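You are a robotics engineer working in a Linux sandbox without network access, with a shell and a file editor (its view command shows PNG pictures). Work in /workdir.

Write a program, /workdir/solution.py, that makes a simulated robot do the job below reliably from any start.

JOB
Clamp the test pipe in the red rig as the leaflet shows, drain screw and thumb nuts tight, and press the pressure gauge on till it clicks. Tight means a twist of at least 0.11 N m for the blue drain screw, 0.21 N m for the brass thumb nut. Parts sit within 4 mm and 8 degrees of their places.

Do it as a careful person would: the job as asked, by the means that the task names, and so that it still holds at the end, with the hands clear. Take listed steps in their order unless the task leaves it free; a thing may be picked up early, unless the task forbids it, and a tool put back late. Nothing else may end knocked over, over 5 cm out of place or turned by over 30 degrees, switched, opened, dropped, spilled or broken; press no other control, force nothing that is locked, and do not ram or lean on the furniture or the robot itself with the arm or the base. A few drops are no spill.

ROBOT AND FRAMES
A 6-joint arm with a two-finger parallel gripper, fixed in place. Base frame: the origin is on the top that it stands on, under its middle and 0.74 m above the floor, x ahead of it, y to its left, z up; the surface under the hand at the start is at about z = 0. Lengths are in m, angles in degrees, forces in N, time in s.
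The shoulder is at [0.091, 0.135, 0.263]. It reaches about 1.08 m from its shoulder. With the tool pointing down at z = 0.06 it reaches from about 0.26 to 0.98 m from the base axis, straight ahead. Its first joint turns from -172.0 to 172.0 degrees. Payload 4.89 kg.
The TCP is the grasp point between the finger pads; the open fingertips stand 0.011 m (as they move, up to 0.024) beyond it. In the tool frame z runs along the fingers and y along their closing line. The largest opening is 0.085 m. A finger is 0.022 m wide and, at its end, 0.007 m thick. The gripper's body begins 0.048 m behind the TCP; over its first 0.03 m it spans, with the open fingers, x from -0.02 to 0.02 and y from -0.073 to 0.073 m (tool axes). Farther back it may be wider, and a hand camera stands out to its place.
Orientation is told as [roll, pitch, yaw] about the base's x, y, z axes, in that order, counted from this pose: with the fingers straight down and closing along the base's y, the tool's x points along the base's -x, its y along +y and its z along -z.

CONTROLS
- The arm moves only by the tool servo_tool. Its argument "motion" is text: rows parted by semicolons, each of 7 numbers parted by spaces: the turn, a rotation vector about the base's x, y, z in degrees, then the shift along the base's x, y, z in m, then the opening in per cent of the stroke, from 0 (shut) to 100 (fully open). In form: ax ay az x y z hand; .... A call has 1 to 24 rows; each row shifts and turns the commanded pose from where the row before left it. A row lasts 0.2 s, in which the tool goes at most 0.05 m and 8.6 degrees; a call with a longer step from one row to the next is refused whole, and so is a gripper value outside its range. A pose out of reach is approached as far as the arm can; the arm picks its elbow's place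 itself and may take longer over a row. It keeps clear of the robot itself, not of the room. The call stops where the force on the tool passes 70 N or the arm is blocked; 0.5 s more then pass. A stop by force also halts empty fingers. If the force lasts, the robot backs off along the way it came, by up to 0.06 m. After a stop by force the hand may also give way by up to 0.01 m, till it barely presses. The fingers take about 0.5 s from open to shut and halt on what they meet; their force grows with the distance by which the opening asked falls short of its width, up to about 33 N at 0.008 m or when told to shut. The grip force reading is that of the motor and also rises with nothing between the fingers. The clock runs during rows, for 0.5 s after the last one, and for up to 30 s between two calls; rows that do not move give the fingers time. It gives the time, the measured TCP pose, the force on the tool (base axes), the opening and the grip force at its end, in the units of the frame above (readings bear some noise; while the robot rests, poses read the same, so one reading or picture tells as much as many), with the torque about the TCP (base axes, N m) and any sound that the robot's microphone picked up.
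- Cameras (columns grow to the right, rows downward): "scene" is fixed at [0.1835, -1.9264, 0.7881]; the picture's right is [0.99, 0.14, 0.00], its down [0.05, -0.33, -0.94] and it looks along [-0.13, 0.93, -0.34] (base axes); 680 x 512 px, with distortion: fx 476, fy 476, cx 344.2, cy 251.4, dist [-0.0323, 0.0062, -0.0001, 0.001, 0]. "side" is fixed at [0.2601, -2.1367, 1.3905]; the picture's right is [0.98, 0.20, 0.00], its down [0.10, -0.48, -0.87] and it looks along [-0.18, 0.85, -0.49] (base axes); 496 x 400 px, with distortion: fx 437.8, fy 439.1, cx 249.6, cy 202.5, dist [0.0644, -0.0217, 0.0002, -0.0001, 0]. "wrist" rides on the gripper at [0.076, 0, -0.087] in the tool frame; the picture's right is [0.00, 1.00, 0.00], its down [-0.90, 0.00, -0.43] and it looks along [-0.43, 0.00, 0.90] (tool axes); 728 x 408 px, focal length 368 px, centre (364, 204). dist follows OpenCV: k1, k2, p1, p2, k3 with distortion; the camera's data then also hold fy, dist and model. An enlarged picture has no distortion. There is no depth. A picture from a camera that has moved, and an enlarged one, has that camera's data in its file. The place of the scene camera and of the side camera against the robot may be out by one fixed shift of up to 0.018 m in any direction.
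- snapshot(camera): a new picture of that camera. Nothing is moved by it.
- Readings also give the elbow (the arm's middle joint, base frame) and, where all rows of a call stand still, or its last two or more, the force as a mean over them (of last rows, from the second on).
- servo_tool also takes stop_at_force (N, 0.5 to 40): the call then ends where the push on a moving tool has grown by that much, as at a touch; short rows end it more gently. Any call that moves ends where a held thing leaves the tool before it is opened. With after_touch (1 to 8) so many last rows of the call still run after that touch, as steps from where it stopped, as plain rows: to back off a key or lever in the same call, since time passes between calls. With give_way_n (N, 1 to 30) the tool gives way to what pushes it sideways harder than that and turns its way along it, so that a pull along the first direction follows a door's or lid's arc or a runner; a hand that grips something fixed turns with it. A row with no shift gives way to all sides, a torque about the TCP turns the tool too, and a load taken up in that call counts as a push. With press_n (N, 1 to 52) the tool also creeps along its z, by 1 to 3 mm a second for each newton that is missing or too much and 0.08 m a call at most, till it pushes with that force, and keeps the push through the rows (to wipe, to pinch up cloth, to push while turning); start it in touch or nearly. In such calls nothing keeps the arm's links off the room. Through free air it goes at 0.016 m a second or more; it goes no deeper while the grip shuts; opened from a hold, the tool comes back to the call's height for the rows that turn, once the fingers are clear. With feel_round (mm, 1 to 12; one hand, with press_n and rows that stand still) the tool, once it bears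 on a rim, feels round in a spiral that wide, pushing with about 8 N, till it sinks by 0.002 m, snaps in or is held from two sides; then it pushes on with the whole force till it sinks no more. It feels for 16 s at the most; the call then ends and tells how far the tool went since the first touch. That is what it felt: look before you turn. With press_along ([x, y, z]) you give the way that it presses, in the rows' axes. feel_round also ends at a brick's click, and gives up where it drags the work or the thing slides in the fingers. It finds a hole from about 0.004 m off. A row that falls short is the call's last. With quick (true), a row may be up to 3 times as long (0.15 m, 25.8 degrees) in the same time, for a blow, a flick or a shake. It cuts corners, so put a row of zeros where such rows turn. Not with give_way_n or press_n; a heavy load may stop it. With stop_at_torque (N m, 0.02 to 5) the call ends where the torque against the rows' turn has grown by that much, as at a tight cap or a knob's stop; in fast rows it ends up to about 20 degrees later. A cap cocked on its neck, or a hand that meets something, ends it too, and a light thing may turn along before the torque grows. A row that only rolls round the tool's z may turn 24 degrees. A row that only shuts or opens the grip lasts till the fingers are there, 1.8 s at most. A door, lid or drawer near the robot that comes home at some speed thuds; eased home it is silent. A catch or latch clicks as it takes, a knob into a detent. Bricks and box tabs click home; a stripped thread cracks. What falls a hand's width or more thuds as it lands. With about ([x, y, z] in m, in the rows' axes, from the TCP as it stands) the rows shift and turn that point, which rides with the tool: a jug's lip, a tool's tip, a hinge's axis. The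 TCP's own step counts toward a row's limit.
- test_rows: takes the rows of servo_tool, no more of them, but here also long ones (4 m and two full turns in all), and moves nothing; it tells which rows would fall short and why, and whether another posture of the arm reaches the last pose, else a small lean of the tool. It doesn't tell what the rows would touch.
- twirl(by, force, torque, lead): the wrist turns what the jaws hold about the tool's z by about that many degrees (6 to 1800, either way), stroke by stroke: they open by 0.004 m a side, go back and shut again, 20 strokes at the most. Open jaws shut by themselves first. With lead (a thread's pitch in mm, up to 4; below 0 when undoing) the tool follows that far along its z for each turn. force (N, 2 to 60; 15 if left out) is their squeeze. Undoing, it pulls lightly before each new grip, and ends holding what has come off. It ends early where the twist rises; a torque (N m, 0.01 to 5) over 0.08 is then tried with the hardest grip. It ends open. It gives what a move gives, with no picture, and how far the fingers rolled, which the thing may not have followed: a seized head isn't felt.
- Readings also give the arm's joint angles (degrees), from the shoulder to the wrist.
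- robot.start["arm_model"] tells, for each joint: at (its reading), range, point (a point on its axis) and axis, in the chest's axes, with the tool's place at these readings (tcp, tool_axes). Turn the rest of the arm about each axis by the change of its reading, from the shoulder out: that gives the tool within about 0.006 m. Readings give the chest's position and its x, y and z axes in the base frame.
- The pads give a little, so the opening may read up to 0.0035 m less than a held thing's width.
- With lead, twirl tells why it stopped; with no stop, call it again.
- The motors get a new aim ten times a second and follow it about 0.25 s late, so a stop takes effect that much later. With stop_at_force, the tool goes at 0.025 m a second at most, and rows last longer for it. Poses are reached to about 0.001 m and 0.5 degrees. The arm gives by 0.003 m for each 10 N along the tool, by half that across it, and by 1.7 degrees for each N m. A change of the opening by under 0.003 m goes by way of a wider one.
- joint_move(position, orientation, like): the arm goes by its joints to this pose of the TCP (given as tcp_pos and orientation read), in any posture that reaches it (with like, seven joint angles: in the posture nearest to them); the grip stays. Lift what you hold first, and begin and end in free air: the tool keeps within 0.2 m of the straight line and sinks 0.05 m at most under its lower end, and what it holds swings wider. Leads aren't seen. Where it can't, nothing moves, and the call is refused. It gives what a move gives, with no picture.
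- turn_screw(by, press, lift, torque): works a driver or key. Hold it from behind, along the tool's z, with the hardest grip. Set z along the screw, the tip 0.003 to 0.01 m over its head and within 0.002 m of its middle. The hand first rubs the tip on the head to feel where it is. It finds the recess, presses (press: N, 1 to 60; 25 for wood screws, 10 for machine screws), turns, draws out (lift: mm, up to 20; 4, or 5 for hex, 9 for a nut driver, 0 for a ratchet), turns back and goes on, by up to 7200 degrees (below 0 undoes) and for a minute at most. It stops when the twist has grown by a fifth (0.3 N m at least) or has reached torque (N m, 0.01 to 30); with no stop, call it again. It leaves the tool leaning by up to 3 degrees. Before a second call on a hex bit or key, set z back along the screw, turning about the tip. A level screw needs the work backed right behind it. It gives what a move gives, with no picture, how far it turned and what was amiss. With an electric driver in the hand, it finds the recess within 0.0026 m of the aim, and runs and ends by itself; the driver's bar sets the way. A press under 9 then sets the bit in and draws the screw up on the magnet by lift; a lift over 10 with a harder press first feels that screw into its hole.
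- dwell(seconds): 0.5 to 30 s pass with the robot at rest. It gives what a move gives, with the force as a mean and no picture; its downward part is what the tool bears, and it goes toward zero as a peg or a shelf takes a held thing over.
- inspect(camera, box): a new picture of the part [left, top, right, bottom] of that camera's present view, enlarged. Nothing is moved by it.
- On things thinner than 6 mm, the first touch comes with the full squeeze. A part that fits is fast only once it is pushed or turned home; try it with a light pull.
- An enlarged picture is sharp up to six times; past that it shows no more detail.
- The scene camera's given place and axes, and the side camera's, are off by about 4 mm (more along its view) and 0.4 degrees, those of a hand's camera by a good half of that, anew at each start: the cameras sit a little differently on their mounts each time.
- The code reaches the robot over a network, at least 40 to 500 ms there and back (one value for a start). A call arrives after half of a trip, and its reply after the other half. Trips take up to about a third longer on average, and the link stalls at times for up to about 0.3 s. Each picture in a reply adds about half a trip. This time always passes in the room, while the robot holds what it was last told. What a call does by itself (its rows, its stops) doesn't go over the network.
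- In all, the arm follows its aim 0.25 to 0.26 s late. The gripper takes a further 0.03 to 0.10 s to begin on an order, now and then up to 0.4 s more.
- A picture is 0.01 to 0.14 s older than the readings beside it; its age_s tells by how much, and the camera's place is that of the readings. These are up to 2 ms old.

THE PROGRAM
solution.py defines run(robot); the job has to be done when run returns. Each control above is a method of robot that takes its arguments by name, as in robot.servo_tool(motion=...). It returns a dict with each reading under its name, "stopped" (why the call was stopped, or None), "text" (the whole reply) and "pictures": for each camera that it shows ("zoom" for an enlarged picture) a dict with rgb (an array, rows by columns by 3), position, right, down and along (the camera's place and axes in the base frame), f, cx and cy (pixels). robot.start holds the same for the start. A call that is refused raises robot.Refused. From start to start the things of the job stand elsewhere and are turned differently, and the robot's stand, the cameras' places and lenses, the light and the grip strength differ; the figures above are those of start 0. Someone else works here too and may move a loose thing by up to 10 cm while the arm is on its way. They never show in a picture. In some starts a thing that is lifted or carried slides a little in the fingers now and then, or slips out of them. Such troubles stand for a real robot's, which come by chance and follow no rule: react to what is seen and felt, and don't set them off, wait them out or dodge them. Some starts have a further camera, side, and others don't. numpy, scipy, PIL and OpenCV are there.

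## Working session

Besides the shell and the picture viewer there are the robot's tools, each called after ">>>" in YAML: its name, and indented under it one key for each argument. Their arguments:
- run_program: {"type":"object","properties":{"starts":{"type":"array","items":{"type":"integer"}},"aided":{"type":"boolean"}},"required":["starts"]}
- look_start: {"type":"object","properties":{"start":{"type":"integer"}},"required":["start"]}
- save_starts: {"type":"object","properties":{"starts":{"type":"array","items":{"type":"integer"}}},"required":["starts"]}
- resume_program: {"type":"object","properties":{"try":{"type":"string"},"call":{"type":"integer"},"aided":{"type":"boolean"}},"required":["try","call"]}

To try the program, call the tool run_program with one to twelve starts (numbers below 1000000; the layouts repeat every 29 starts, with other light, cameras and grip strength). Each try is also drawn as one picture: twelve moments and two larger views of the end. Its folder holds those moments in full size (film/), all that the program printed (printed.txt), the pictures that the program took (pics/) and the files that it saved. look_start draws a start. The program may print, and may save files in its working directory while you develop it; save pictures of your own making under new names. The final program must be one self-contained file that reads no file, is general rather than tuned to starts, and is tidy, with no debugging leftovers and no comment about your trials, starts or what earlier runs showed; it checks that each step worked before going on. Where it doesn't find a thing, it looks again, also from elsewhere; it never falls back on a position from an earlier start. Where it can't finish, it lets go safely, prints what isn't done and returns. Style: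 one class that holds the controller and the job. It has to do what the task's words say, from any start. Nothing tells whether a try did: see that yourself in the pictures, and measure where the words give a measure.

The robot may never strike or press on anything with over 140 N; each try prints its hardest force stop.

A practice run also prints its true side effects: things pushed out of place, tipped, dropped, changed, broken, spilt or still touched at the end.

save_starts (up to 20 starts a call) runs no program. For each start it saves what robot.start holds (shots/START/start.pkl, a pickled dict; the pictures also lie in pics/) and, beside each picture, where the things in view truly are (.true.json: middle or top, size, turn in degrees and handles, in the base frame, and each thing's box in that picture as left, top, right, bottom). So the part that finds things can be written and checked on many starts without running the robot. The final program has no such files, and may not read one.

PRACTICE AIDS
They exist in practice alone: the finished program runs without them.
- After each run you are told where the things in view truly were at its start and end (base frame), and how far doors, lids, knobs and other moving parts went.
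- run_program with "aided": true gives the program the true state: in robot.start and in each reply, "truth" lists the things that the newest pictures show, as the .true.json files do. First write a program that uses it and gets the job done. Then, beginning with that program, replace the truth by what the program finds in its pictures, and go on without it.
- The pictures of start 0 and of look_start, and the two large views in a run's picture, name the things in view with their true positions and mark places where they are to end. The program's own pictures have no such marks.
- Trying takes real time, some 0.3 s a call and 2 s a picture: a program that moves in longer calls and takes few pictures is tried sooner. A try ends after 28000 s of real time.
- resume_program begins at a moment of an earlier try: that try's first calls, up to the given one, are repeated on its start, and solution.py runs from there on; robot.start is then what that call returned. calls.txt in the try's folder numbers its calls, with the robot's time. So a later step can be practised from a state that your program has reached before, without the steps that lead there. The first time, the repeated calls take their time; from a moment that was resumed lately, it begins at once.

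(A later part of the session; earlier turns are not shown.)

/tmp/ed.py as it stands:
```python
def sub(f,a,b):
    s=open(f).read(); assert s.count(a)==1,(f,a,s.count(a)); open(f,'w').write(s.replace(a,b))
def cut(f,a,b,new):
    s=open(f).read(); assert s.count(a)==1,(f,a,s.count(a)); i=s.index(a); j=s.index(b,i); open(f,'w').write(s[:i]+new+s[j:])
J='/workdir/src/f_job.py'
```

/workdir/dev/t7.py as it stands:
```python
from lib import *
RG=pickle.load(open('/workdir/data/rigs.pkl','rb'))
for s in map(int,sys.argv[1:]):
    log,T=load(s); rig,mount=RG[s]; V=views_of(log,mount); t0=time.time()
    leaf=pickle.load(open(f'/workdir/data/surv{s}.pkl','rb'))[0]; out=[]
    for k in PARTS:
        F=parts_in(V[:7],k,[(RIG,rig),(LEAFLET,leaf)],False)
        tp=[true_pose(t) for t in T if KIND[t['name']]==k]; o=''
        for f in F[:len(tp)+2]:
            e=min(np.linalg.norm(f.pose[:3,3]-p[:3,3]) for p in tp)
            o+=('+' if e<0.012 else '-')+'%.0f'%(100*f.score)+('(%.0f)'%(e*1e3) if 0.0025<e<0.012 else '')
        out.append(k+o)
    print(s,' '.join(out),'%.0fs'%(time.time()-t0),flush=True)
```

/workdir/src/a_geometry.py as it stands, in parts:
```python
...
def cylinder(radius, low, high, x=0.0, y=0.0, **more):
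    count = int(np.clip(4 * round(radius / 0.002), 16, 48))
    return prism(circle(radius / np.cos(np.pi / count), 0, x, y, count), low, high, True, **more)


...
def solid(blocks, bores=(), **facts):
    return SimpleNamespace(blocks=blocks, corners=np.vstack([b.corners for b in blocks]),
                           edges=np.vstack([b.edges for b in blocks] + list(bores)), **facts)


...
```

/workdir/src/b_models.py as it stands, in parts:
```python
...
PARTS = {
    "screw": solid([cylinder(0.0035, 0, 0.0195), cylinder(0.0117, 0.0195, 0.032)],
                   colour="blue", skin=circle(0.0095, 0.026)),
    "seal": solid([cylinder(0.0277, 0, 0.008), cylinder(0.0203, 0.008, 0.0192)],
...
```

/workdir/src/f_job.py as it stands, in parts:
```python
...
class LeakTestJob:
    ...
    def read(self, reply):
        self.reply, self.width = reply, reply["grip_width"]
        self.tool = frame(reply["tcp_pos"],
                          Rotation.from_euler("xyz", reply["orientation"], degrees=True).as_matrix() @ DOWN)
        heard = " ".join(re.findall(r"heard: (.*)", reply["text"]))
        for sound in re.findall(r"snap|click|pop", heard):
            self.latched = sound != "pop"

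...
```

```bash
cd /workdir && sed -n 1,380p src/f_job.py
```

```text
# ---------------------------------------------------------------- the job

STILL = np.zeros(6)
PLAY, PATIENCE = 0.014, 3000


class LeakTestJob:
    """Drives the arm through the leaflet. A step that goes amiss raises RuntimeError."""

    def __init__(self, robot):
        self.robot = robot
        self.opening, self.mount = STROKE, np.eye(4)
        self.rig, self.held, self.latched = None, None, False
        self.fixed, self.loose, self.out_of_reach, self.last_seen = [], [], [], {}
        self.bare = np.zeros(MAP.shape[:2], bool)
        self.heights = {}
        self.read(robot.start)

    # ------------------------------------------------------------ moving

    def read(self, reply):
        self.reply, self.width = reply, reply["grip_width"]
        self.tool = frame(reply["tcp_pos"],
                          Rotation.from_euler("xyz", reply["orientation"], degrees=True).as_matrix() @ DOWN)
        heard = " ".join(re.findall(r"heard: (.*)", reply["text"]))
        for sound in re.findall(r"snap|click|pop", heard):
            self.latched = sound != "pop"

    def motion(self, rows):
        """Rows as text; those of six numbers keep the present opening."""
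        rows = [[*r[:6], min(100, (r[6] if len(r) > 6 else self.opening) / STROKE * 100)] for r in rows]
        return ";".join(" ".join(f"{value:.6f}" for value in r) for r in rows)

    def send(self, rows, **options):
        """Run the rows and tell whether they came to their end."""
        try:
            self.read(self.robot.servo_tool(motion=self.motion(rows), **options))
        except self.robot.Refused as refusal:
            raise RuntimeError(f"a move was refused: {refusal}") from refusal
        if self.held and self.width < self.held.hold.width - 0.006:
            kind, self.held = self.held.kind, None
            self.last_seen[kind] = self.tool[:3, 3]
            raise RuntimeError(f"the {kind} has left the fingers")
        return not self.reply["stopped"] and "out of reach" not in self.reply["text"]

    def follow(self, poses, **options):
        for first in range(0, len(poses), 24):
            path = [self.tool, *poses[first:first + 24]]
            if not self.send([row(a, b) for a, b in zip(path, path[1:])], **options):
                return False
        return True

    def path(self, *goals, stride=0.042):
        return [pose for a, b in zip((self.tool, *goals), goals) for pose in between(a, b, stride)]

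    def move(self, *goals, stride=0.042, **options):
        return self.follow(self.path(*goals, stride=stride), **options)

    def rise(self, height, **options):
        return self.move(shifted(self.tool, Z * height), **options)

    def set_fingers(self, opening):
        self.opening = opening
        self.send([STILL])

    def shortfalls(self, *goals):
        """Whether the arm would meet itself or a joint's end on the way through these poses,
        and whether it would do so in the last one."""
        poses = self.path(*goals)
        poses = [self.tool, *poses[::-int(np.ceil(len(poses) / 24))][::-1]]
        try:
            reply = self.robot.test_rows(motion=self.motion([row(a, b) for a, b in zip(poses, poses[1:])]))
        except self.robot.Refused:
            return True, False
        short = re.findall(r"\d+", "".join(re.findall(r"would fall short: ([^(]*)", reply["text"])))
        return bool(short), str(len(poses) - 1) in short

    def travel(self, goal, *later):
        """Go up, across at the lowest height that has room, and down to the goal.

        Tells whether there is such a way, and one on to the later poses.
        """
        def climb(pose):
            count = 2 + int((height - pose[2, 3]) / 0.03)
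            return [lifted(pose, z) for z in np.linspace(pose[2, 3], height, count)[1:]]

        for height in np.arange(max(self.tool[2, 3], goal[2, 3]), 0.5, 0.02):
            up, down = climb(self.tool), climb(goal)[::-1] + [goal]
            if all(map(self.can_pass, between(up[-1], down[0]))):
                on_the_way, at_the_end = self.shortfalls(*up, *down, *later)
                if at_the_end:
                    break
                if not on_the_way:
                    if not self.move(*up, up[-1], down[0], *down):
                        raise RuntimeError("the arm was stopped on its way")
                    return True
        return False

    # ------------------------------------------------------------ room for the arm

    def chart(self, target=None):
        """Map all but the target. Where no picture has shown bare table, a holder may stand."""
        things = [(ROBOT_FOOT, np.eye(4)), *self.fixed]
        things += [(PARTS[part.kind], part.pose) for part in self.loose if part is not target]
        known = heights_of(things)
        unknown = ~self.bare & (known == 0)
        if target:
            own = heights_of([(PARTS[target.kind], target.pose)])
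            unknown &= cv2.dilate(own, disc(0.002)) == 0
        unknown = cv2.morphologyEx(unknown.astype(np.uint8), cv2.MORPH_OPEN, disc(0.004))
        crowded = np.maximum(known, unknown * np.float32(CLUTTER))
        self.heights = {margin: cv2.dilate(crowded, disc(margin)) for margin in (0.002, 0.005, 0.01, 0.02)}
        self.heights[0] = cv2.dilate(known, disc(0.002))

    def headroom(self, points, margin):
        return (points[:, 2] - lookup(self.heights[margin], cells(points))).min()

    def room(self):
        """For each cell of the map, how far it is from the nearest thing."""
        return CELL * cv2.distanceTransform((self.heights[0.002] == 0).astype(np.uint8), cv2.DIST_L2, 3)

    def arm_fits(self, tool):
        arm = arm_points(tool)
        return arm is not None and self.headroom(arm, 0.02) > 0.005

    def can_pass(self, tool):
        """Whether the arm, with what it holds, clears all that is known and any loose part."""
        points = hand_points(round(max(self.width, self.opening), 3))
        if self.held:
            points = np.vstack([points, carry(np.linalg.inv(self.held.hold.pose),
                                              PARTS[self.held.kind].edges[:, :3])])
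        points = carry(tool, points)
        return (self.arm_fits(tool) and points[:, 2].min() > TALLEST_LOOSE
                and self.headroom(points, 0.02) > 0.015)

    def crowding(self, tool, width, play=PLAY):
        """The cost of gripping or letting go in that pose; infinite where it can't be done."""
        points = carry(tool, np.vstack([hand_points(width), hand_points(min(width + play, STROKE))]))
        if self.headroom(points, 0) <= 0 or not (self.arm_fits(tool) and self.arm_fits(shifted(tool, 0.1 * Z))):
            return np.inf
        for margin, cost in ((0.02, 0), (0.01, 0.3), (0.005, 1), (0.002, 3)):
            if self.headroom(points, margin) > 0:
                return cost
        return 12 + 2 * (points[:, 2] < lookup(self.heights[0.002], cells(points))).sum() ** 0.5

    def best_seat(self, seats, hold, roll):
        """Of these poses for a part held so, the roomiest and handiest, or None.

        It is handy where the last joint is near that roll, a leaning tool points away from the
        robot, and a lying part's top points towards it.
        """
        def cost(seat):
            tool, out = seat @ hold.pose, unit((seat[:3, 3] - HUB) * (1, 1, 0))
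            return (self.crowding(tool, hold.width) + abs(roll_of(tool) - roll) / 100
                    + 3 * out @ (seat[:3, 2] - tool[:3, 2]))

        best = min(seats, key=cost)
        return best if cost(best) < np.inf else None

    # ------------------------------------------------------------ looking

    def look(self):
        picture = self.robot.snapshot(camera="wrist")["pictures"]["wrist"]
        return make_view(picture, self.tool, self.width, self.mount)

    def note_bare_table(self, views):
        for view in views:
            near = np.linalg.norm(MAP - view.pose[:3, 3], axis=2) < 0.65
            self.bare[near] |= shows_table([view], MAP[near])

    def look_at(self, spot, ways, distance):
        """A view of the spot along the first of these directions that the arm allows, or None."""
        self.opening = STROKE
        self.chart()
        for way in ways:
            poses = [camera_at(spot - distance * way, way, yaw) for yaw in range(5, 360, 15)]
            poses = [pose for pose in poses if self.can_pass(pose)]
            if poses and self.travel(min(poses, key=lambda pose: abs(roll_of(pose)))):
                view = self.look()
                self.note_bare_table([view])
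                return view
        return None

    def look_over(self, spots, distance, slant=0):
        """Views of these spots on the table, at that slant or as near to it as may be."""
        views = []
        for spot in spots:
            out = unit((spot - HUB) * (1, 1, 0))
            ways = [unit(np.tan(np.radians(slant + more)) * out - Z) for more in (0, 15, -15, 30, -30, 45)]
            views.append(self.look_at(spot * (1, 1, 0), ways, distance))
        return [view for view in views if view]

    def locate_rig(self):
        """A view of the rig from above, and the rig's pose in it."""
        guesses = [plate[:3, 3] for picture in self.robot.start["pictures"].values()
                   for plate in red_plates(make_view(picture))]
        guesses += [turn(Z, yaw) @ X * 0.6 for yaw in (-35, 0, 35, -70, 70, -105, 105)]
        for _ in range(14):
            spot = guesses.pop(0) * (1, 1, 0)
            pose = camera_at(spot + 0.48 * Z, -Z, np.degrees(np.arctan2(*(HUB - spot)[1::-1])))
            if arm_points(pose) is not None and self.move(pose):
                view = self.look()
                rig = find_rig(view)
                if rig is not None:
                    return view, frame((*rig[:2, 3], 0), turn(Z, heading(rig)))
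                guesses[:0] = [plate[:3, 3] for plate in red_plates(view) if gap(plate, frame(spot)) > 0.05]
            if not guesses:
                break
        raise RuntimeError("the red rig is not to be found")

    def survey(self):
        """Find the rig, learn from it how the camera sits, then find the leaflet and the parts."""
        self.rise(max(0.0, 0.37 - self.tool[2, 3]))
        view, rig = self.locate_rig()
        views = [view]
        for roll in (-135, -45, 45, 135):
            self.move(tool_at(carry(rig, (0, -0.02, 0.25)), -Z, roll))
            views.append(self.look())
        self.rig = fit(views, RIG, rig, (0.02, 0.02, 0.0001, 0.01, 0.01, 5),
                       (0.008, 0.006, 0.004, 0.003, 0.002, 0.0015, 0.001, 0.001), mount=self.mount)
        if np.median([support(view, RIG, self.rig) for view in views]) < 0.6:
            raise RuntimeError("the rig's edges don't agree between the pictures")
        self.note_bare_table(views)
        self.fixed = [(RIG, self.rig), (LEAFLET, find_leaflet(views, self.rig))]
        views += self.look_over(carry(self.rig, [(x, y, 0) for x, y in
                                                 ((-0.28, 0.1), (-0.28, -0.1), (0.28, -0.1), (0.28, 0.1))]), 0.46)
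        self.fixed[1] = (LEAFLET, find_leaflet(views, self.rig))
        for kind in PARTS:
            self.remember(views, kind, fallen=False)
        for tall in ("pipe", "gauge"):
            self.find(tall)

    def at_work_place(self, spots):
        """Which spots belong to this job: round the rig, before the leaflet and the robot."""
        x, y, _ = carry(np.linalg.inv(self.rig), spots).T
        return (abs(x) < 0.58) & (abs(y + 0.03) < 0.38) & (spots[..., 0] > 0) & (np.linalg.norm(spots, axis=-1) > 0.2)

    def remember(self, views, kind, fallen):
        """Note the parts of that kind that the views show."""
        parts = [part for part in parts_in(views, kind, self.fixed, fallen) if self.at_work_place(part.pose[:3, 3])
                 and not any(same_place(kind, old.pose, part.pose) for old in self.out_of_reach if old.kind == kind)]
        for part in parts[:sum(step.kind == kind for step in STEPS)]:
            self.loose = [old for old in self.loose if old.kind != kind or not same_place(kind, old.pose, part.pose)]
            self.loose.append(part)

    def expect(self, part, pose):
        """Note where a part was let go."""
        part.pose, part.poses, part.views, part.score, part.searched = pose, [pose], [], 1, False
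        self.loose.append(part)

    def forget(self, part):
        self.loose = [other for other in self.loose if other is not part]
        self.last_seen[part.kind] = part.pose[:3, 3]

    def look_round(self, kind, spot, views=()):
        """Look for parts of that kind, however they lie, from two sides of a spot."""
        views = [*views, *self.look_over([spot], 0.33, -12), *self.look_over([spot], 0.33, 20)]
        self.remember(views, kind, fallen=True)

    def find(self, kind):
        """The likeliest known part of that kind; if none is known, the table is searched."""
        near = self.last_seen.get(kind, self.rig[:3, 3])
        spots = carry(self.rig, [(x, y, 0) for x in (-0.5, -0.25, 0, 0.25, 0.5) for y in (-0.3, -0.1, 0.12)])
        for spot in [near, *sorted(spots[self.at_work_place(spots)], key=lambda spot: np.linalg.norm(spot - near)), near, None]:
            known = [part for part in self.loose if part.kind == kind]
            if known:
                return max(known, key=lambda part: part.score)
            if spot is not None:
                self.look_round(kind, spot)
        self.out_of_reach = []
        raise RuntimeError(f"no {kind} is to be found within reach")

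    def confirm(self, part):
        """Fit the part anew with a picture from close by; tell whether it is still there."""
        view = self.look()
        self.note_bare_table([view])
        best = max((weigh([*part.views, view], part.kind, pose, self.fixed) for pose in part.poses),
                   key=lambda find: find.score)
        pose = fit([view], PARTS[part.kind], best.pose, (0.01, 0.01, 0.0002, 0.1, 0.1, 10), (0.003, 0.002, 0.001))
        if likeness(view, part.kind, pose) < (0.3 if part.searched else 0.65):
            self.forget(part)
            self.look_round(part.kind, part.pose[:3, 3], [view])
            return False
        part.pose, part.poses, part.views = pose, [pose], best.views
        return True

    def face_gauge(self, part):
        """Look at the gauge's flat faces and turn its pose so that the dial is at its front."""
        marks = {-1: 0.02, 1: 0.02}
        for side in marks:
            ways = [unit(turn(Z, swing) @ part.pose[:3, 1] * -side - Z * steep)
                    for steep in (1, 1.5) for swing in (0, -25, 25, -45, 45)]
            view = self.look_at(carry(part.pose, DIAL * Z), ways, 0.26)
            if view:
                pose = fit_lying(view, "gauge", part.pose)
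                if support(view, PARTS["gauge"], pose) > 0.4:
                    marks[side] = dial_marks(view, pose, side)
                    part.views = [*part.views, view]
        if marks[1] > marks[-1]:
            part.pose = part.pose @ frame(axes=turn(Z, 180))
        part.faced = abs(marks[1] - marks[-1]) > 0.01
        if part.faced:
            part.poses = [part.pose]

    # ------------------------------------------------------------ taking a part

    def rank_holds(self, part, failed):
        """The ways to grip the part that have room, the best first."""
        self.chart(part)
        options = list(holds(part.kind, part.pose))
        for hold in options:
            tool = part.pose @ hold.pose
            failures = sum(gap(old, tool) < 0.01 and np.linalg.norm(row(old, tool)[:3]) < 25 for old in failed)
            hold.cost = (self.crowding(tool, hold.width) + hold.lean / 6 + hold.offset * 40 + 6 * failures
                         + 4 * (hold.width != GRIPS[part.kind][0][0]) + abs(roll_of(tool) - roll_of(self.tool)) / 400)
            hold.seat, hold.may_fit = None, (upright(part.pose) and hold.lean < 25 and hold.offset < 0.03
                                             and hold.width == GRIPS[part.kind][0][0]
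                                             and (part.kind != "gauge" or part.faced))
        return sorted((hold for hold in options if hold.cost < np.inf), key=lambda hold: hold.cost)

    def choose_hold(self, options, seats, roll):
        """Of the good options, one in which the part can go straight to a seat; else the best."""
        for hold in options[:40]:
            if hold.may_fit and hold.cost < options[0].cost + 6:
                hold.seat = self.best_seat(seats, hold, roll)
                hold.may_fit = hold.seat is not None
                if hold.may_fit:
                    return hold
        return options[0]

    def approach(self, part, seats, roll, failed):
        """Bring the open hand over the best grip that the arm gets to: that grip, or None."""
        options, self.opening = self.rank_holds(part, failed), STROKE
        while options:
            hold = self.choose_hold(options, seats, roll)
            goal = part.pose @ hold.pose
            lined_up = gap(self.tool, goal) < 0.015 and np.linalg.norm(row(self.tool, goal)[:3]) < 25
            if (lined_up and not any(self.shortfalls(goal))) or self.travel(over(goal), goal):
                return hold
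            options = [other for other in options if angle(other.pose[:3, 2], hold.pose[:3, 2]) > 6]
        return None

    def drag_out(self, part):
        """Press the shut fingers on a part that can't be gripped and draw it towards free table."""
        self.chart(part)
        room, body = self.room(), carry(part.pose, PARTS[part.kind].edges[:, :3])
        tops = heights_of([(PARTS[part.kind], part.pose)])

        def worth(shift):
            rubs = [lookup(self.heights[0.002], cells(body + shift * share)) > body[:, 2] for share in (0.3, 0.6, 1)]
            return np.minimum(lookup(room, cells(body + shift)) / 0.04, 1).mean() - 3 * np.mean(rubs)

        spots = carry(part.pose, [(x, 0, GRIPS[part.kind][-1][1]) for x in PRESS_AT.get(part.kind, (0,))])
        spots[:, 2] = lookup(cv2.dilate(tops, disc(0.008)), cells(spots)) + fingertip(0)
        tools = [tool_at(spot, -Z, roll) for spot in spots for roll in range(-150, 151, 15)]
        for shift in sorted((0.05 * turn(Z, yaw) @ X for yaw in ALL_ROUND), key=worth)[:-13:-1]:
            costs = [sum(self.crowding(shifted(tool, shift * share), 0, 0) for share in (0, 0.5, 1)) for tool in tools]
            tool = tools[np.argmin(costs)]
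            if min(costs) < np.inf and self.travel(over(tool), tool, shifted(tool, shift)):
                self.set_fingers(0)
                self.move(shifted(tool, -0.006 * Z), stride=0.005, stop_at_force=4)
                self.send([np.r_[0, 0, 0, shift / 12]] * 12, press_n=7, give_way_n=10)
                self.rise(0.09)
                self.forget(part)
                self.look_round(part.kind, tool[:3, 3] + shift)
                return True
        return False

    def pick_up(self, part, hold):
        """Come down round the part, grip and lift it; tell whether that worked."""
        goal = part.pose @ hold.pose
        self.opening = min(hold.width + PLAY, STROKE)
        self.move(shifted(goal, Z * (self.tool[2, 3] - goal[2, 3])))
        touched = not self.move(goal, stride=0.005, stop_at_force=5)
        above = self.tool[2, 3] - goal[2, 3]
        if touched and above > 0.002:
            self.rise(0.09)
            return False
```

```bash
cd /workdir && sed -n 381,730p src/f_job.py; cat src/z_dev.py
```

```text
        if touched or above < -0.001:
            self.rise(max(-above, 0.002 * touched))
        self.set_fingers(0)
        if abs(self.width - hold.width) > 0.0023:
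            self.set_fingers(min(hold.width + PLAY, STROKE))
            self.rise(0.09)
            return False
        miss = (goal[:3, 3] - self.tool[:3, 3]) @ self.tool[:3, :3]
        hold.pose = hold.pose @ frame(-miss * (1, 0, 1))
        self.forget(part)
        self.held, part.hold = part, hold
        if not self.rise(0.012, stride=0.005, stop_at_force=15):
            self.loose.append(part)
            self.let_go()
            return False
        return True

    def let_go(self):
        self.held = None
        self.set_fingers(min(self.width + PLAY, STROKE))
        self.rise(0.07)
        self.set_fingers(STROKE)

    def measure_hold(self):
        """Fit the held part in the tool's axes: it may sit askew or have slid down."""
        view, model, hold = self.look(), PARTS[self.held.kind], self.held.hold
        view.pose, view.tool = np.linalg.inv(self.tool) @ view.pose, np.eye(4)
        view.screens = [(fingers(self.width), view.tool)]
        slack = (0.0012, 0.0003, 0.0012, 0.5, 5 if self.held.kind == "bar" else 1.5, 0.5)
        fits = []
        for slide in (0, 0.003, 0.0055, 0.008, 0.0105):
            pose = shifted(np.linalg.inv(hold.pose), -slide * self.tool[2, :3])
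            pose = fit([view], model, pose, slack, (0.003, 0.002, 0.001, 0.001))
            fits.append((support(view, model, pose) - 0.07 * (slide > 0), pose))
        score, pose = max(fits, key=lambda entry: entry[0])
        if score > 0.45:
            hold.pose = np.linalg.inv(pose)

    def resting_places(self):
        """Poses for the held part on bare patches of the table, as upright as the hand can set it."""
        kind, hold = self.held.kind, self.held.hold
        spots = MAP[::10, ::10].reshape(-1, 3).astype(float)
        spots = spots[self.at_work_place(spots) & (spots[:, 0] > 0.25)]
        worth = (np.minimum(lookup(self.room(), cells(spots)), 0.1)
                 - 0.03 * np.linalg.norm(spots - self.tool[:3, 3], axis=1)
                 - np.maximum(abs(np.linalg.norm(spots - HUB * (1, 1, 0), axis=1) - 0.58) - 0.14, 0))
        hinge = unit(np.cross(hold.pose[:3, 2], -Z) + 1e-3 * hold.pose[:3, 1])
        for tilt in [*range(0, RIGHTS_ITSELF.get(kind, 0) + 1, 5), *FALLEN[kind]]:
            rest = resting(PARTS[kind], turn(hinge, tilt))
            dip = -carry(rest @ hold.pose, hand_points(hold.width))[:, 2].min()
            rest = shifted(rest, Z * max(dip + 0.001, 0))
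            for spot in spots[np.argsort(-worth)[:24:3]] if dip < (0.007 if tilt else 0.002) else ():
                seat = self.best_seat([frame(spot, turn(Z, yaw)) @ rest for yaw in ALL_ROUND], hold, 90)
                if seat is not None:
                    yield seat

    def set_aside(self):
        """Put the held part down where it can be gripped from above."""
        part = self.held
        self.chart()
        for seat in self.resting_places():
            if self.travel(shifted(seat @ part.hold.pose, Z * (TALLEST_LOOSE + 0.01)), seat @ part.hold.pose):
                break
        else:
            raise RuntimeError(f"there is no room to put the {part.kind} down")
        self.measure_hold()
        goal = seat @ part.hold.pose
        if not self.move(shifted(goal, 0.012 * Z), stride=0.005, stop_at_force=5):
            self.bare &= np.linalg.norm(MAP - seat[:3, 3], axis=2) > 0.06
            self.rise(0.07)
            raise RuntimeError(f"something lies where the {part.kind} was to stand")
        self.move(shifted(goal, -0.006 * Z), stride=0.002, stop_at_force=3)
        self.let_go()
        if angle(seat[:3, 2], Z) < 1:
            self.expect(part, seat)
        else:
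            self.look_round(part.kind, seat[:3, 3])

    def fetch(self, kind, seats, roll):
        """Take a part of that kind in a grip that can bring it to one of these seats."""
        failed = []
        for _ in range(14):
            part = self.find(kind)
            if kind == "gauge" and upright(part.pose) and not part.faced:
                self.face_gauge(part)
            hold = self.approach(part, seats, roll, failed)
            if hold and not self.confirm(part):
                continue
            hold = hold and len(failed) < 4 and self.approach(part, seats, roll, failed)
            if not hold and not part.searched:
                self.forget(part)
                self.look_round(kind, part.pose[:3, 3])
            elif not hold:
                failed = []
                if not self.drag_out(part):
                    self.forget(part)
                    self.out_of_reach.append(part)
            elif not self.pick_up(part, hold):
                failed.append(part.pose @ hold.pose)
            elif hold.seat is None:
                self.set_aside()
            else:
                return
        raise RuntimeError(f"the {kind} could not be gripped")

    # ------------------------------------------------------------ fitting a part

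    def underside(self):
        """The height of the held part."""
        return (self.tool @ np.linalg.inv(self.held.hold.pose))[2, 3]

    def feed(self, step):
        """Line the held part up over its seat, let it slide in and tell whether it is down."""
        def at(height):
            return shifted(hold.seat @ hold.pose, Z * (height - hold.seat[2, 3]))

        def down():
            return self.latched or self.underside() < step.stop + 0.0025

        hold, push = self.held.hold, 4 if step.kind == "washer" else 8
        if not self.travel(at(step.entry + 0.022)):
            raise RuntimeError(f"there is no way to bring the {step.kind} to the rig")
        self.measure_hold()
        self.move(at(step.entry + 0.008))
        self.latched = False
        self.move(at(step.stop - 0.003), stride=0.003, stop_at_force=push)
        if not down():
            self.send([STILL] * 12, press_n=6, give_way_n=2, press_along=[0, 0, -1])
        if not down() and step.kind != "screw" and self.underside() > step.entry - 0.003:
            self.send([STILL] * 12, press_n=8, feel_round=3, press_along=[0, 0, -1])
        if not down() and self.underside() < step.entry - 0.003:
            self.rise(step.stop - 0.003 - self.underside(), stride=0.003, stop_at_force=push)
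        return down()

    def back_off(self, step, trouble):
        self.send([STILL] * 4, give_way_n=1)
        self.rise(step.entry + 0.022 - self.underside(), stride=0.01)
        self.held.hold.seat = None
        raise RuntimeError(f"the {step.kind} {trouble}")

    def press_on(self, step):
        """Press the gauge down till it clicks."""
        for force in (10, 15, 20, 28):
            if self.latched:
                return
            self.send([STILL] * 10, press_n=force, give_way_n=2, press_along=[0, 0, -1])
        if not self.latched:
            self.back_off(step, "doesn't click on")

    def sits(self, step, seat):
        """The part's pose, if a picture from here or from elsewhere shows it at its seat."""
        model = PARTS[step.kind]
        for side in (None, 0, 120, 240):
            view = self.look() if side is None else self.look_at(
                seat[:3, 3], [unit(turn(Z, side + swing) @ self.rig[:3, 1] - 2 * Z) for swing in (0, -30, 30)], 0.24)
            if view:
                pose = fit([view], model, seat, (0.001, 0.001, 0.001, 1, 1, 3), (0.003, 0.002, 0.001), self.fixed)
                if support(view, model, pose, self.fixed) > 0.45 and np.linalg.norm(row(seat, pose)[3:]) < 0.0035:
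                    return pose
        return None

    def fit_part(self, step):
        """Bring a part to its place; a threaded one is started and turned part of the way."""
        place = carry(self.rig, step.place)
        if step.kind in RESTS_ON:
            place[:2] = next(pose for model, pose in self.fixed if model is PARTS[RESTS_ON[step.kind]])[:2, 3]
        self.chart()
        if self.held and self.held.hold.seat is None:
            self.set_aside()
        if not self.held:
            self.fetch(step.kind, [frame(place, self.rig[:3, :3] @ turn(Z, yaw)) for yaw in step.yaws],
                       self.turning_range(step)[0] if step.kind in TWISTS else 0)
            self.chart()
        part, seat = self.held, self.held.hold.seat
        down = self.feed(step)
        if step.kind in TWISTS:
            self.start_thread(step)
            self.run_down(step, FREE_TURNS * 360)
            self.let_go()
            self.fixed.append((PARTS[step.kind], shifted(seat, 0.004 * Z)))
            return
        if step.kind == "gauge":
            self.press_on(step)
        elif not down:
            self.back_off(step, "doesn't slide in")
        self.let_go()
        pose = self.sits(step, seat)
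        if pose is None or (step.kind == "gauge" and not self.latched):
            self.expect(part, seat)
            raise RuntimeError(f"the {step.kind} doesn't sit right")
        self.fixed.append((PARTS[step.kind], pose))

    # ------------------------------------------------------------ threads

    def turning_pose(self, step, roll):
        """The tool's pose over a threaded part that is home."""
        width, middle, depth, *_ = GRIPS[step.kind][0]
        return tool_at(carry(self.rig, step.place + Z * (middle - depth + fingertip(width))), -Z, roll)

    def turning_range(self, step):
        """The longest range of rolls in which the hand can turn a threaded part."""
        def free(roll):
            return self.crowding(self.turning_pose(step, roll), GRIPS[step.kind][0][0]) <= 1

        rolls = max((list(run) for ok, run in groupby(range(-165, 166, 5), free) if ok), key=len, default=[0])
        if rolls[-1] - rolls[0] < 60:
            raise RuntimeError(f"the hand has no room to turn the {step.kind}")
        return rolls[0], rolls[-1]

    def roll_rows(self, degrees, pace, lead=0.0):
        """Rows that turn the tool clockwise about its own axis."""
        count, way = max(1, int(np.ceil(abs(degrees) / pace))), self.tool[:3, 2]
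        return [np.concatenate([way * degrees, way * lead * degrees / 360]) / count] * count

    def regrip(self, step, roll, squeeze):
        """Open, roll back and grip a threaded part anew, centred on its axis."""
        width, goal = GRIPS[step.kind][0][0], self.turning_pose(step, roll)
        self.held = None
        self.set_fingers(width + 0.012)
        if angle(self.tool[:3, 2], -Z) > 3 or np.linalg.norm(goal[:3, 3] - self.tool[:3, 3]) > 0.012:
            near = self.turning_pose(step, np.clip(roll_of(self.tool), *self.turning_range(step)))
            if not (self.travel(shifted(near, 0.025 * Z)) and self.move(near, stride=0.005, stop_at_force=8)):
                raise RuntimeError(f"the fingers don't get round the {step.kind}")
        back = roll - roll_of(self.tool)
        centring = row(self.tool @ frame(axes=turn(Z, back)), goal)
        rows = [[*r, self.opening] for r in [*self.roll_rows(back, 23), centring, STILL]]
        self.opening = width - squeeze
        self.send(rows + [STILL])
        if abs(self.width - width) > 0.004:
            self.let_go()
            raise RuntimeError(f"the {step.kind} is not between the fingers")

    def is_fast(self):
        """Whether the gripped part stands a light pull."""
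        self.rise(0.0005)
        return not self.rise(0.006, stride=0.001, stop_at_force=5)

    def start_thread(self, step):
        """Turn the gripped part about its own axis, pressing lightly, till the thread holds it."""
        low, high = self.turning_range(step)
        axis, width = frame(carry(self.rig, step.place)), GRIPS[step.kind][0][0]
        for _ in range(4):
            poses = [axis @ frame(axes=turn(Z, -roll)) @ np.linalg.inv(axis) @ self.tool
                     for roll in np.arange(7, min(high - roll_of(self.tool), 168), 7)]
            self.follow(list(takewhile(lambda pose: self.crowding(pose, width) <= 3, poses)),
                        press_n=4, press_along=[0, 0, -1])
            on_top = self.held and self.underside() > step.stop + 0.0025
            if self.is_fast():
                return
            if on_top:
                self.back_off(step, "doesn't enter its thread")
            self.rise(-0.009, stride=0.002, stop_at_force=4)
            self.regrip(step, low, 0.02)
        raise RuntimeError(f"the thread doesn't take the {step.kind}")

    def run_down(self, step, degrees):
        """Turn a part so far in a light grip; tell whether it met resistance on the way."""
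        low, high = self.turning_range(step)
        count = int(np.ceil(degrees / (high - low)))
        for _ in range(count):
            self.regrip(step, low, 0.005)
            self.send(self.roll_rows(degrees / count, 23, PITCH), stop_at_torque=0.1)
            if "torque" in (self.reply["stopped"] or ""):
                return True
        return False

    def twist(self, step):
        """Turn a part on in a hard grip; the torque that it then stands, or 0 if it turns freely."""
        low, high = self.turning_range(step)
        self.regrip(step, low, 0.02)
        if self.send(self.roll_rows(min(high - low - 40, 96), 4, PITCH), stop_at_torque=TWISTS[step.kind]):
            return 0.0
        for _ in range(12):
            self.send(self.roll_rows(3, 1.5))
            torque = self.reply["wrist_torque"][2]
            if torque > TWISTS[step.kind]:
                self.read(self.robot.dwell(seconds=0.5))
                torque = (torque + self.reply["wrist_torque"][2]) / 2
                if torque > TWISTS[step.kind]:
                    break
        return torque

    def tighten(self, steps):
        """Bring threaded parts home by turns, so that the bar stays level, and twist them tight."""
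        kind = steps[0].kind
        self.fixed = [thing for thing in self.fixed if thing[0] is not PARTS[kind]]
        self.chart()
        snug = [False] * len(steps)
        for _ in range(8):
            snug = [done or self.run_down(step, 320) for step, done in zip(steps, snug)]
        torques = []
        for step in steps * 10:
            torques.append(self.twist(step))
            if len(torques) > len(steps) and min(torques[-len(steps) - 1:]) > TWISTS[kind]:
                break
        else:
            raise RuntimeError(f"the {kind} doesn't get tight")
        self.let_go()
        seats = [frame(carry(self.rig, step.place)) for step in steps]
        if any(self.sits(step, seat) is None for step, seat in zip(steps, seats)):
            raise RuntimeError(f"the {kind} is not all the way down")
        self.fixed += [(PARTS[kind], seat) for seat in seats]
        print(f"{kind}: tight at", " and ".join(f"{torque:.2f}" for torque in torques[-len(steps):]), "N m")

    # ------------------------------------------------------------ the whole job

    def insist(self, action, *arguments, tries=5):
        for tries_left in reversed(range(tries)):
            try:
                return action(*arguments)
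            except RuntimeError as trouble:
                if not tries_left or self.reply["t"] > PATIENCE:
                    raise
                print(f"Trying again, as {trouble}.")

    def stand_down(self):
        """Put down what the hand still holds and lift the open hand clear."""
        if self.held:
            self.set_aside()
        self.set_fingers(min(self.width + PLAY, STROKE))
        self.move(lifted(self.tool, max(self.tool[2, 3], 0.33)))

    def run(self):
        todo = [list(steps) for _, steps in groupby(STEPS, lambda step: step.kind)]
        try:
            self.insist(self.survey, tries=2)
            while todo:
                for step in todo[0]:
                    self.insist(self.fit_part, step)
                if todo[0][0].kind in TWISTS:
                    self.insist(self.tighten, todo[0], tries=3)
                todo.pop(0)
            print("The pipe is clamped and the gauge is on.")
        except RuntimeError as trouble:
            print(f"Stopped, as {trouble}. Not done: {', '.join(steps[0].kind for steps in todo)}.")
        try:
            self.insist(self.stand_down, tries=2)
        except RuntimeError as trouble:
            print(f"The hand is not clear, as {trouble}.")


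def run(robot):
    LeakTestJob(robot).run()


# ================================================================ development hooks
import pickle, time, traceback, re
np.set_printoptions(precision=4, suppress=True, linewidth=200)
LOG = open("log.txt", "w"); REC = []; T0 = time.process_time()
def dlog(*a): print(*a, file=LOG, flush=True)
def mm(v): return "(" + " ".join("%.1f" % (1e3 * x) for x in v) + ")"
NAMES = {'blue drain screw':'screw','black seal':'seal','test pipe':'pipe','orange plug':'plug','clamp bar':'bar','black washer':'washer','brass thumb nut':'nut','pressure gauge':'gauge','leaflet':'leaflet'}
def tell(x):
    if isinstance(x, np.ndarray): return mm(x[:3, 3]) + "y%.0f t%.1f" % (heading(x), angle(x[:3, 2], Z)) if x.shape == (4, 4) else mm(x) if x.shape == (3,) else "arr"
    if isinstance(x, SimpleNamespace): return "{" + " ".join(k + "=" + tell(v) for k, v in vars(x).items() if k in ("kind", "pose", "score", "lean", "cost", "offset", "faced", "width") and not hasattr(x, "image")) + "}"
    if isinstance(x, float): return "%.3f" % x
    if isinstance(x, (list, dict, range)): return "[%d]" % len(x)
    return str(x)
class Spy:
    def __init__(s, robot): s.r = robot; s.n = 0; s.start = robot.start; s.Refused = robot.Refused; s.truth = None; s.job = None
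    def __getattr__(s, name):
        def call(**k):
            s.n += 1
            if s.job and (s.job.reply["t"] > 1900 or s.n > 1500): raise SystemError("dev limit")
            try: d = getattr(s.r, name)(**k)
            except Exception as e: dlog("    #%d REFUSED" % s.n, name, e, k); raise
            opts = {a: b for a, b in k.items() if a != "motion"}
            if name in ("snapshot", "inspect"): s.truth = d.get("truth"); s.pic = list(d["pictures"].values())[0]
            elif name == "test_rows":
                if "would fall short" in d or s.n < 12: dlog("    #%d test" % s.n, d["text"][:300].replace("\n", " "))
            else:
                extra = [l[:260] for l in d["text"].split("\n") if l and not re.match(r"(t|tcp_pos|orientation|force|mean force|wrist_torque|grip_width|gripper_force|joint angles|elbow|chest \w+|stops so far|truth|joints allow[^:]*):", l)]
                h = s.job.held if s.job else None; u = ""
                if h: u = "u%.1f" % (1e3 * (frame(d["tcp_pos"], Rotation.from_euler("xyz", d["orientation"], degrees=True).as_matrix() @ DOWN) @ np.linalg.inv(h.hold.pose))[2, 3])
                dlog("    #%d t%.0f %s%s" % (s.n, d["t"], name[:5], k["motion"].count(";") + 1 if "motion" in k else ""), opts or "", mm(d["tcp_pos"]), u, "o", d["orientation"], "j", d["joint angles"][-1], "F", d.get("mean force", d["force"]), "T", d["wrist_torque"], "w%.1f g%.0f" % (1e3 * d["grip_width"], d["gripper_force"]), *extra)
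            return d
        return call
DEPTH = [0]
def traced(name):
    plain = getattr(LeakTestJob, name)
    def hooked(self, *a, **k):
        dlog("." * DEPTH[0] + name, *map(tell, a)); DEPTH[0] += 1
        try: out = plain(self, *a, **k)
        except Exception as e: dlog("." * DEPTH[0] + "!!", name, repr(e)); raise
        finally: DEPTH[0] -= 1
        more = ""
        if name in ("confirm", "face_gauge"): more = tell(a[0])
        if name == "measure_hold": more = "in tool %s tilt %.1f was %s" % (mm(np.linalg.inv(self.held.hold.pose)[:3, 3]), np.degrees(np.arcsin(self.held.hold.pose[2, 0])), mm(np.linalg.inv(REC[-1]["held"][1])[:3, 3])) + " base " + tell(self.tool @ np.linalg.inv(self.held.hold.pose))
        if name == "approach": more = "NONE" if out is None else "direct" if out.seat is not None else "aside"
        if name == "sits" and out is None: more = "NONE"
        if name == "survey": more = "\n".join("      " + tell(p) for p in self.loose)
        if name == "look_round": more = " ".join(tell(p) + str([round(angle(q[:3, 2], Z)) for q in p.poses]) for p in self.loose if p.kind == a[0])
        if name == "survey": more += "\n rig " + tell(self.rig) + " leaflet " + tell(self.fixed[1][1]) + " mount " + mm(self.mount[:3, 3])
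        if name in ("confirm", "measure_hold", "sits", "look_round") and self.robot.truth:
            kind = self.held.kind if name == "measure_hold" else a[0] if name == "look_round" else a[0].kind
            more += " TRUE " + str([(mm(np.array(t["centre"]) - [0, 0, t["size"][2] / 2 * (t["tilt"] < 30)]), t["yaw"], t["tilt"]) for t in self.robot.truth if NAMES.get(t["name"]) == kind])
        if out is not None or more: dlog("." * DEPTH[0] + "=>", name, tell(out), more, "cpu%.0f" % (time.process_time() - T0))
        return out
    setattr(LeakTestJob, name, hooked)
for _n in "survey look_round back_off confirm face_gauge approach drag_out pick_up measure_hold set_aside fetch feed start_thread run_down is_fast tighten press_on sits fit_part twist let_go".split():
    if hasattr(LeakTestJob, _n): traced(_n)
_look = LeakTestJob.look
def _looked(self, *a, **k):
    view = _look(self, *a, **k); P = self.robot.pic; import sys
    REC.append(dict(tag=sys._getframe(1).f_code.co_name, pic=dict(P, rgb=cv2.imencode(".png", P["rgb"])[1]), tool=self.tool, w=self.width, truth=self.robot.truth, call=self.robot.n,
                    held=self.held and (self.held.kind, self.held.hold.pose.copy()), nfixed=len(self.fixed), loose=[(p.kind, p.pose.copy()) for p in self.loose], kind=getattr(self, "dev_kind", None)))
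    dlog("    #%d look %d %s" % (self.robot.n, len(REC) - 1, REC[-1]["tag"])); return view
LeakTestJob.look = _looked
def run(robot):
    spy = Spy(robot); job = spy.job = LeakTestJob(spy)
    try: (drop_test if MODE == "drop" else LeakTestJob.run)(job)
    except Exception: print(traceback.format_exc())
    names = {id(m): k for k, m in dict(PARTS, rig=RIG, leaflet=LEAFLET).items()}
    pickle.dump(dict(rec=REC, mount=job.mount, rig=job.rig, fixed=[(names.get(id(m)), p) for m, p in job.fixed], truth=robot.start.get("truth")), open("rec.pkl", "wb"))
    print("calls", spy.n, "pictures", len(REC), "t", job.reply["t"], "cpu %.0f" % (time.process_time() - T0), "MB", __import__("resource").getrusage(0).ru_maxrss >> 10)

MODE = "job"
RNG = np.random.default_rng()
def let_fall(self):
    kind = self.held.kind; dlog("DROP", kind)
    self.rise(0.09)
    to = unit((self.rig[:3, 3] - self.tool[:3, 3]) * (1, 1, 0))
    tip = RNG.uniform(0, 15) if kind not in ("screw", "pipe") else RNG.uniform(10, 40)
    for _ in range(30):
        goal = frame(self.tool[:3, 3] + Z * RNG.uniform(0, 0.09) + to * RNG.uniform(-0.02, 0.03), turn(turn(Z, RNG.uniform(0, 360)) @ X, tip) @ self.tool[:3, :3])
        if self.can_pass(goal): self.move(goal); break
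    self.held = None; self.opening = min(self.width + 0.02, STROKE)
    self.send([np.r_[0, 0, 0, to * 0.025]] * 2); self.last_seen[kind] = self.tool[:3, 3]
def drop_test(self):
    self.survey()
    for kind, how in [("bar", "drag"), ("pipe", "drop"), ("screw", "drop"), ("screw", "drag"), ("washer", "drag"), ("gauge", "drop"), ("bar", "drop")]:
        self.dev_kind = kind; step = [s for s in STEPS if s.kind == kind][0]
        seats = [frame(carry(self.rig, step.place), self.rig[:3, :3] @ turn(Z, yaw)) for yaw in step.yaws]
        dlog("CASE", kind, how)
        try:
            if how == "drop":
                self.fetch(kind, seats, 0); let_fall(self)
                if kind == "pipe": self.drag_out(self.find(kind))
            else:
                self.drag_out(self.find(kind))
            self.fetch(kind, seats, 0); dlog("RECOVERED", kind); self.set_aside()
        except RuntimeError as e:
            dlog("FAILED", kind, e); print("FAILED", kind, e)
            self.held = None; self.set_fingers(STROKE); self.rise(0.05)
```

```bash
cd /workdir && export OMP_NUM_THREADS=1 OPENBLAS_NUM_THREADS=1 && python3 - <<'E'
exec(open('/tmp/ed.py').read())
sub('/workdir/src/b_models.py' if False else '/workdir/src/a_geometry.py' if 'solid([cylinder(0.0035' in open('/workdir/src/a_geometry.py').read() else '/workdir/src/b_models.py',
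'''    "screw": solid([cylinder(0.0035, 0, 0.0195), cylinder(0.0117, 0.0195, 0.032)],
''','''    "screw": solid([cylinder(0.0035, 0, 0.012), cylinder(0.0062, 0.012, 0.0195),
                    cylinder(0.0117, 0.0195, 0.032)],
''')
E
dev/build.sh; timeout 500 python3 dev/t7.py 0 1 2 6 2>&1 | tail -20; free -m
```

```text
1616 solution.py
0 screw+54 seal+68 pipe+78 plug+63 bar+79 washer+86+82 nut+67+62 gauge+80 15s
1 screw+61 seal+85 pipe+77 plug+59 bar+73-28 washer+84+79 nut+86+81 gauge 17s
2 screw+73 seal+82 pipe+81 plug+66 bar+71-31-29 washer+86+82 nut+83+69 gauge+71 16s
6 screw+54 seal+86 pipe+75 plug+69 bar+74 washer+81+76 nut+81+75 gauge+58 15s
               total        used        free      shared  buff/cache   available
Mem:            3984         347        3280          13         588        3637
Swap:              0           0           0
```

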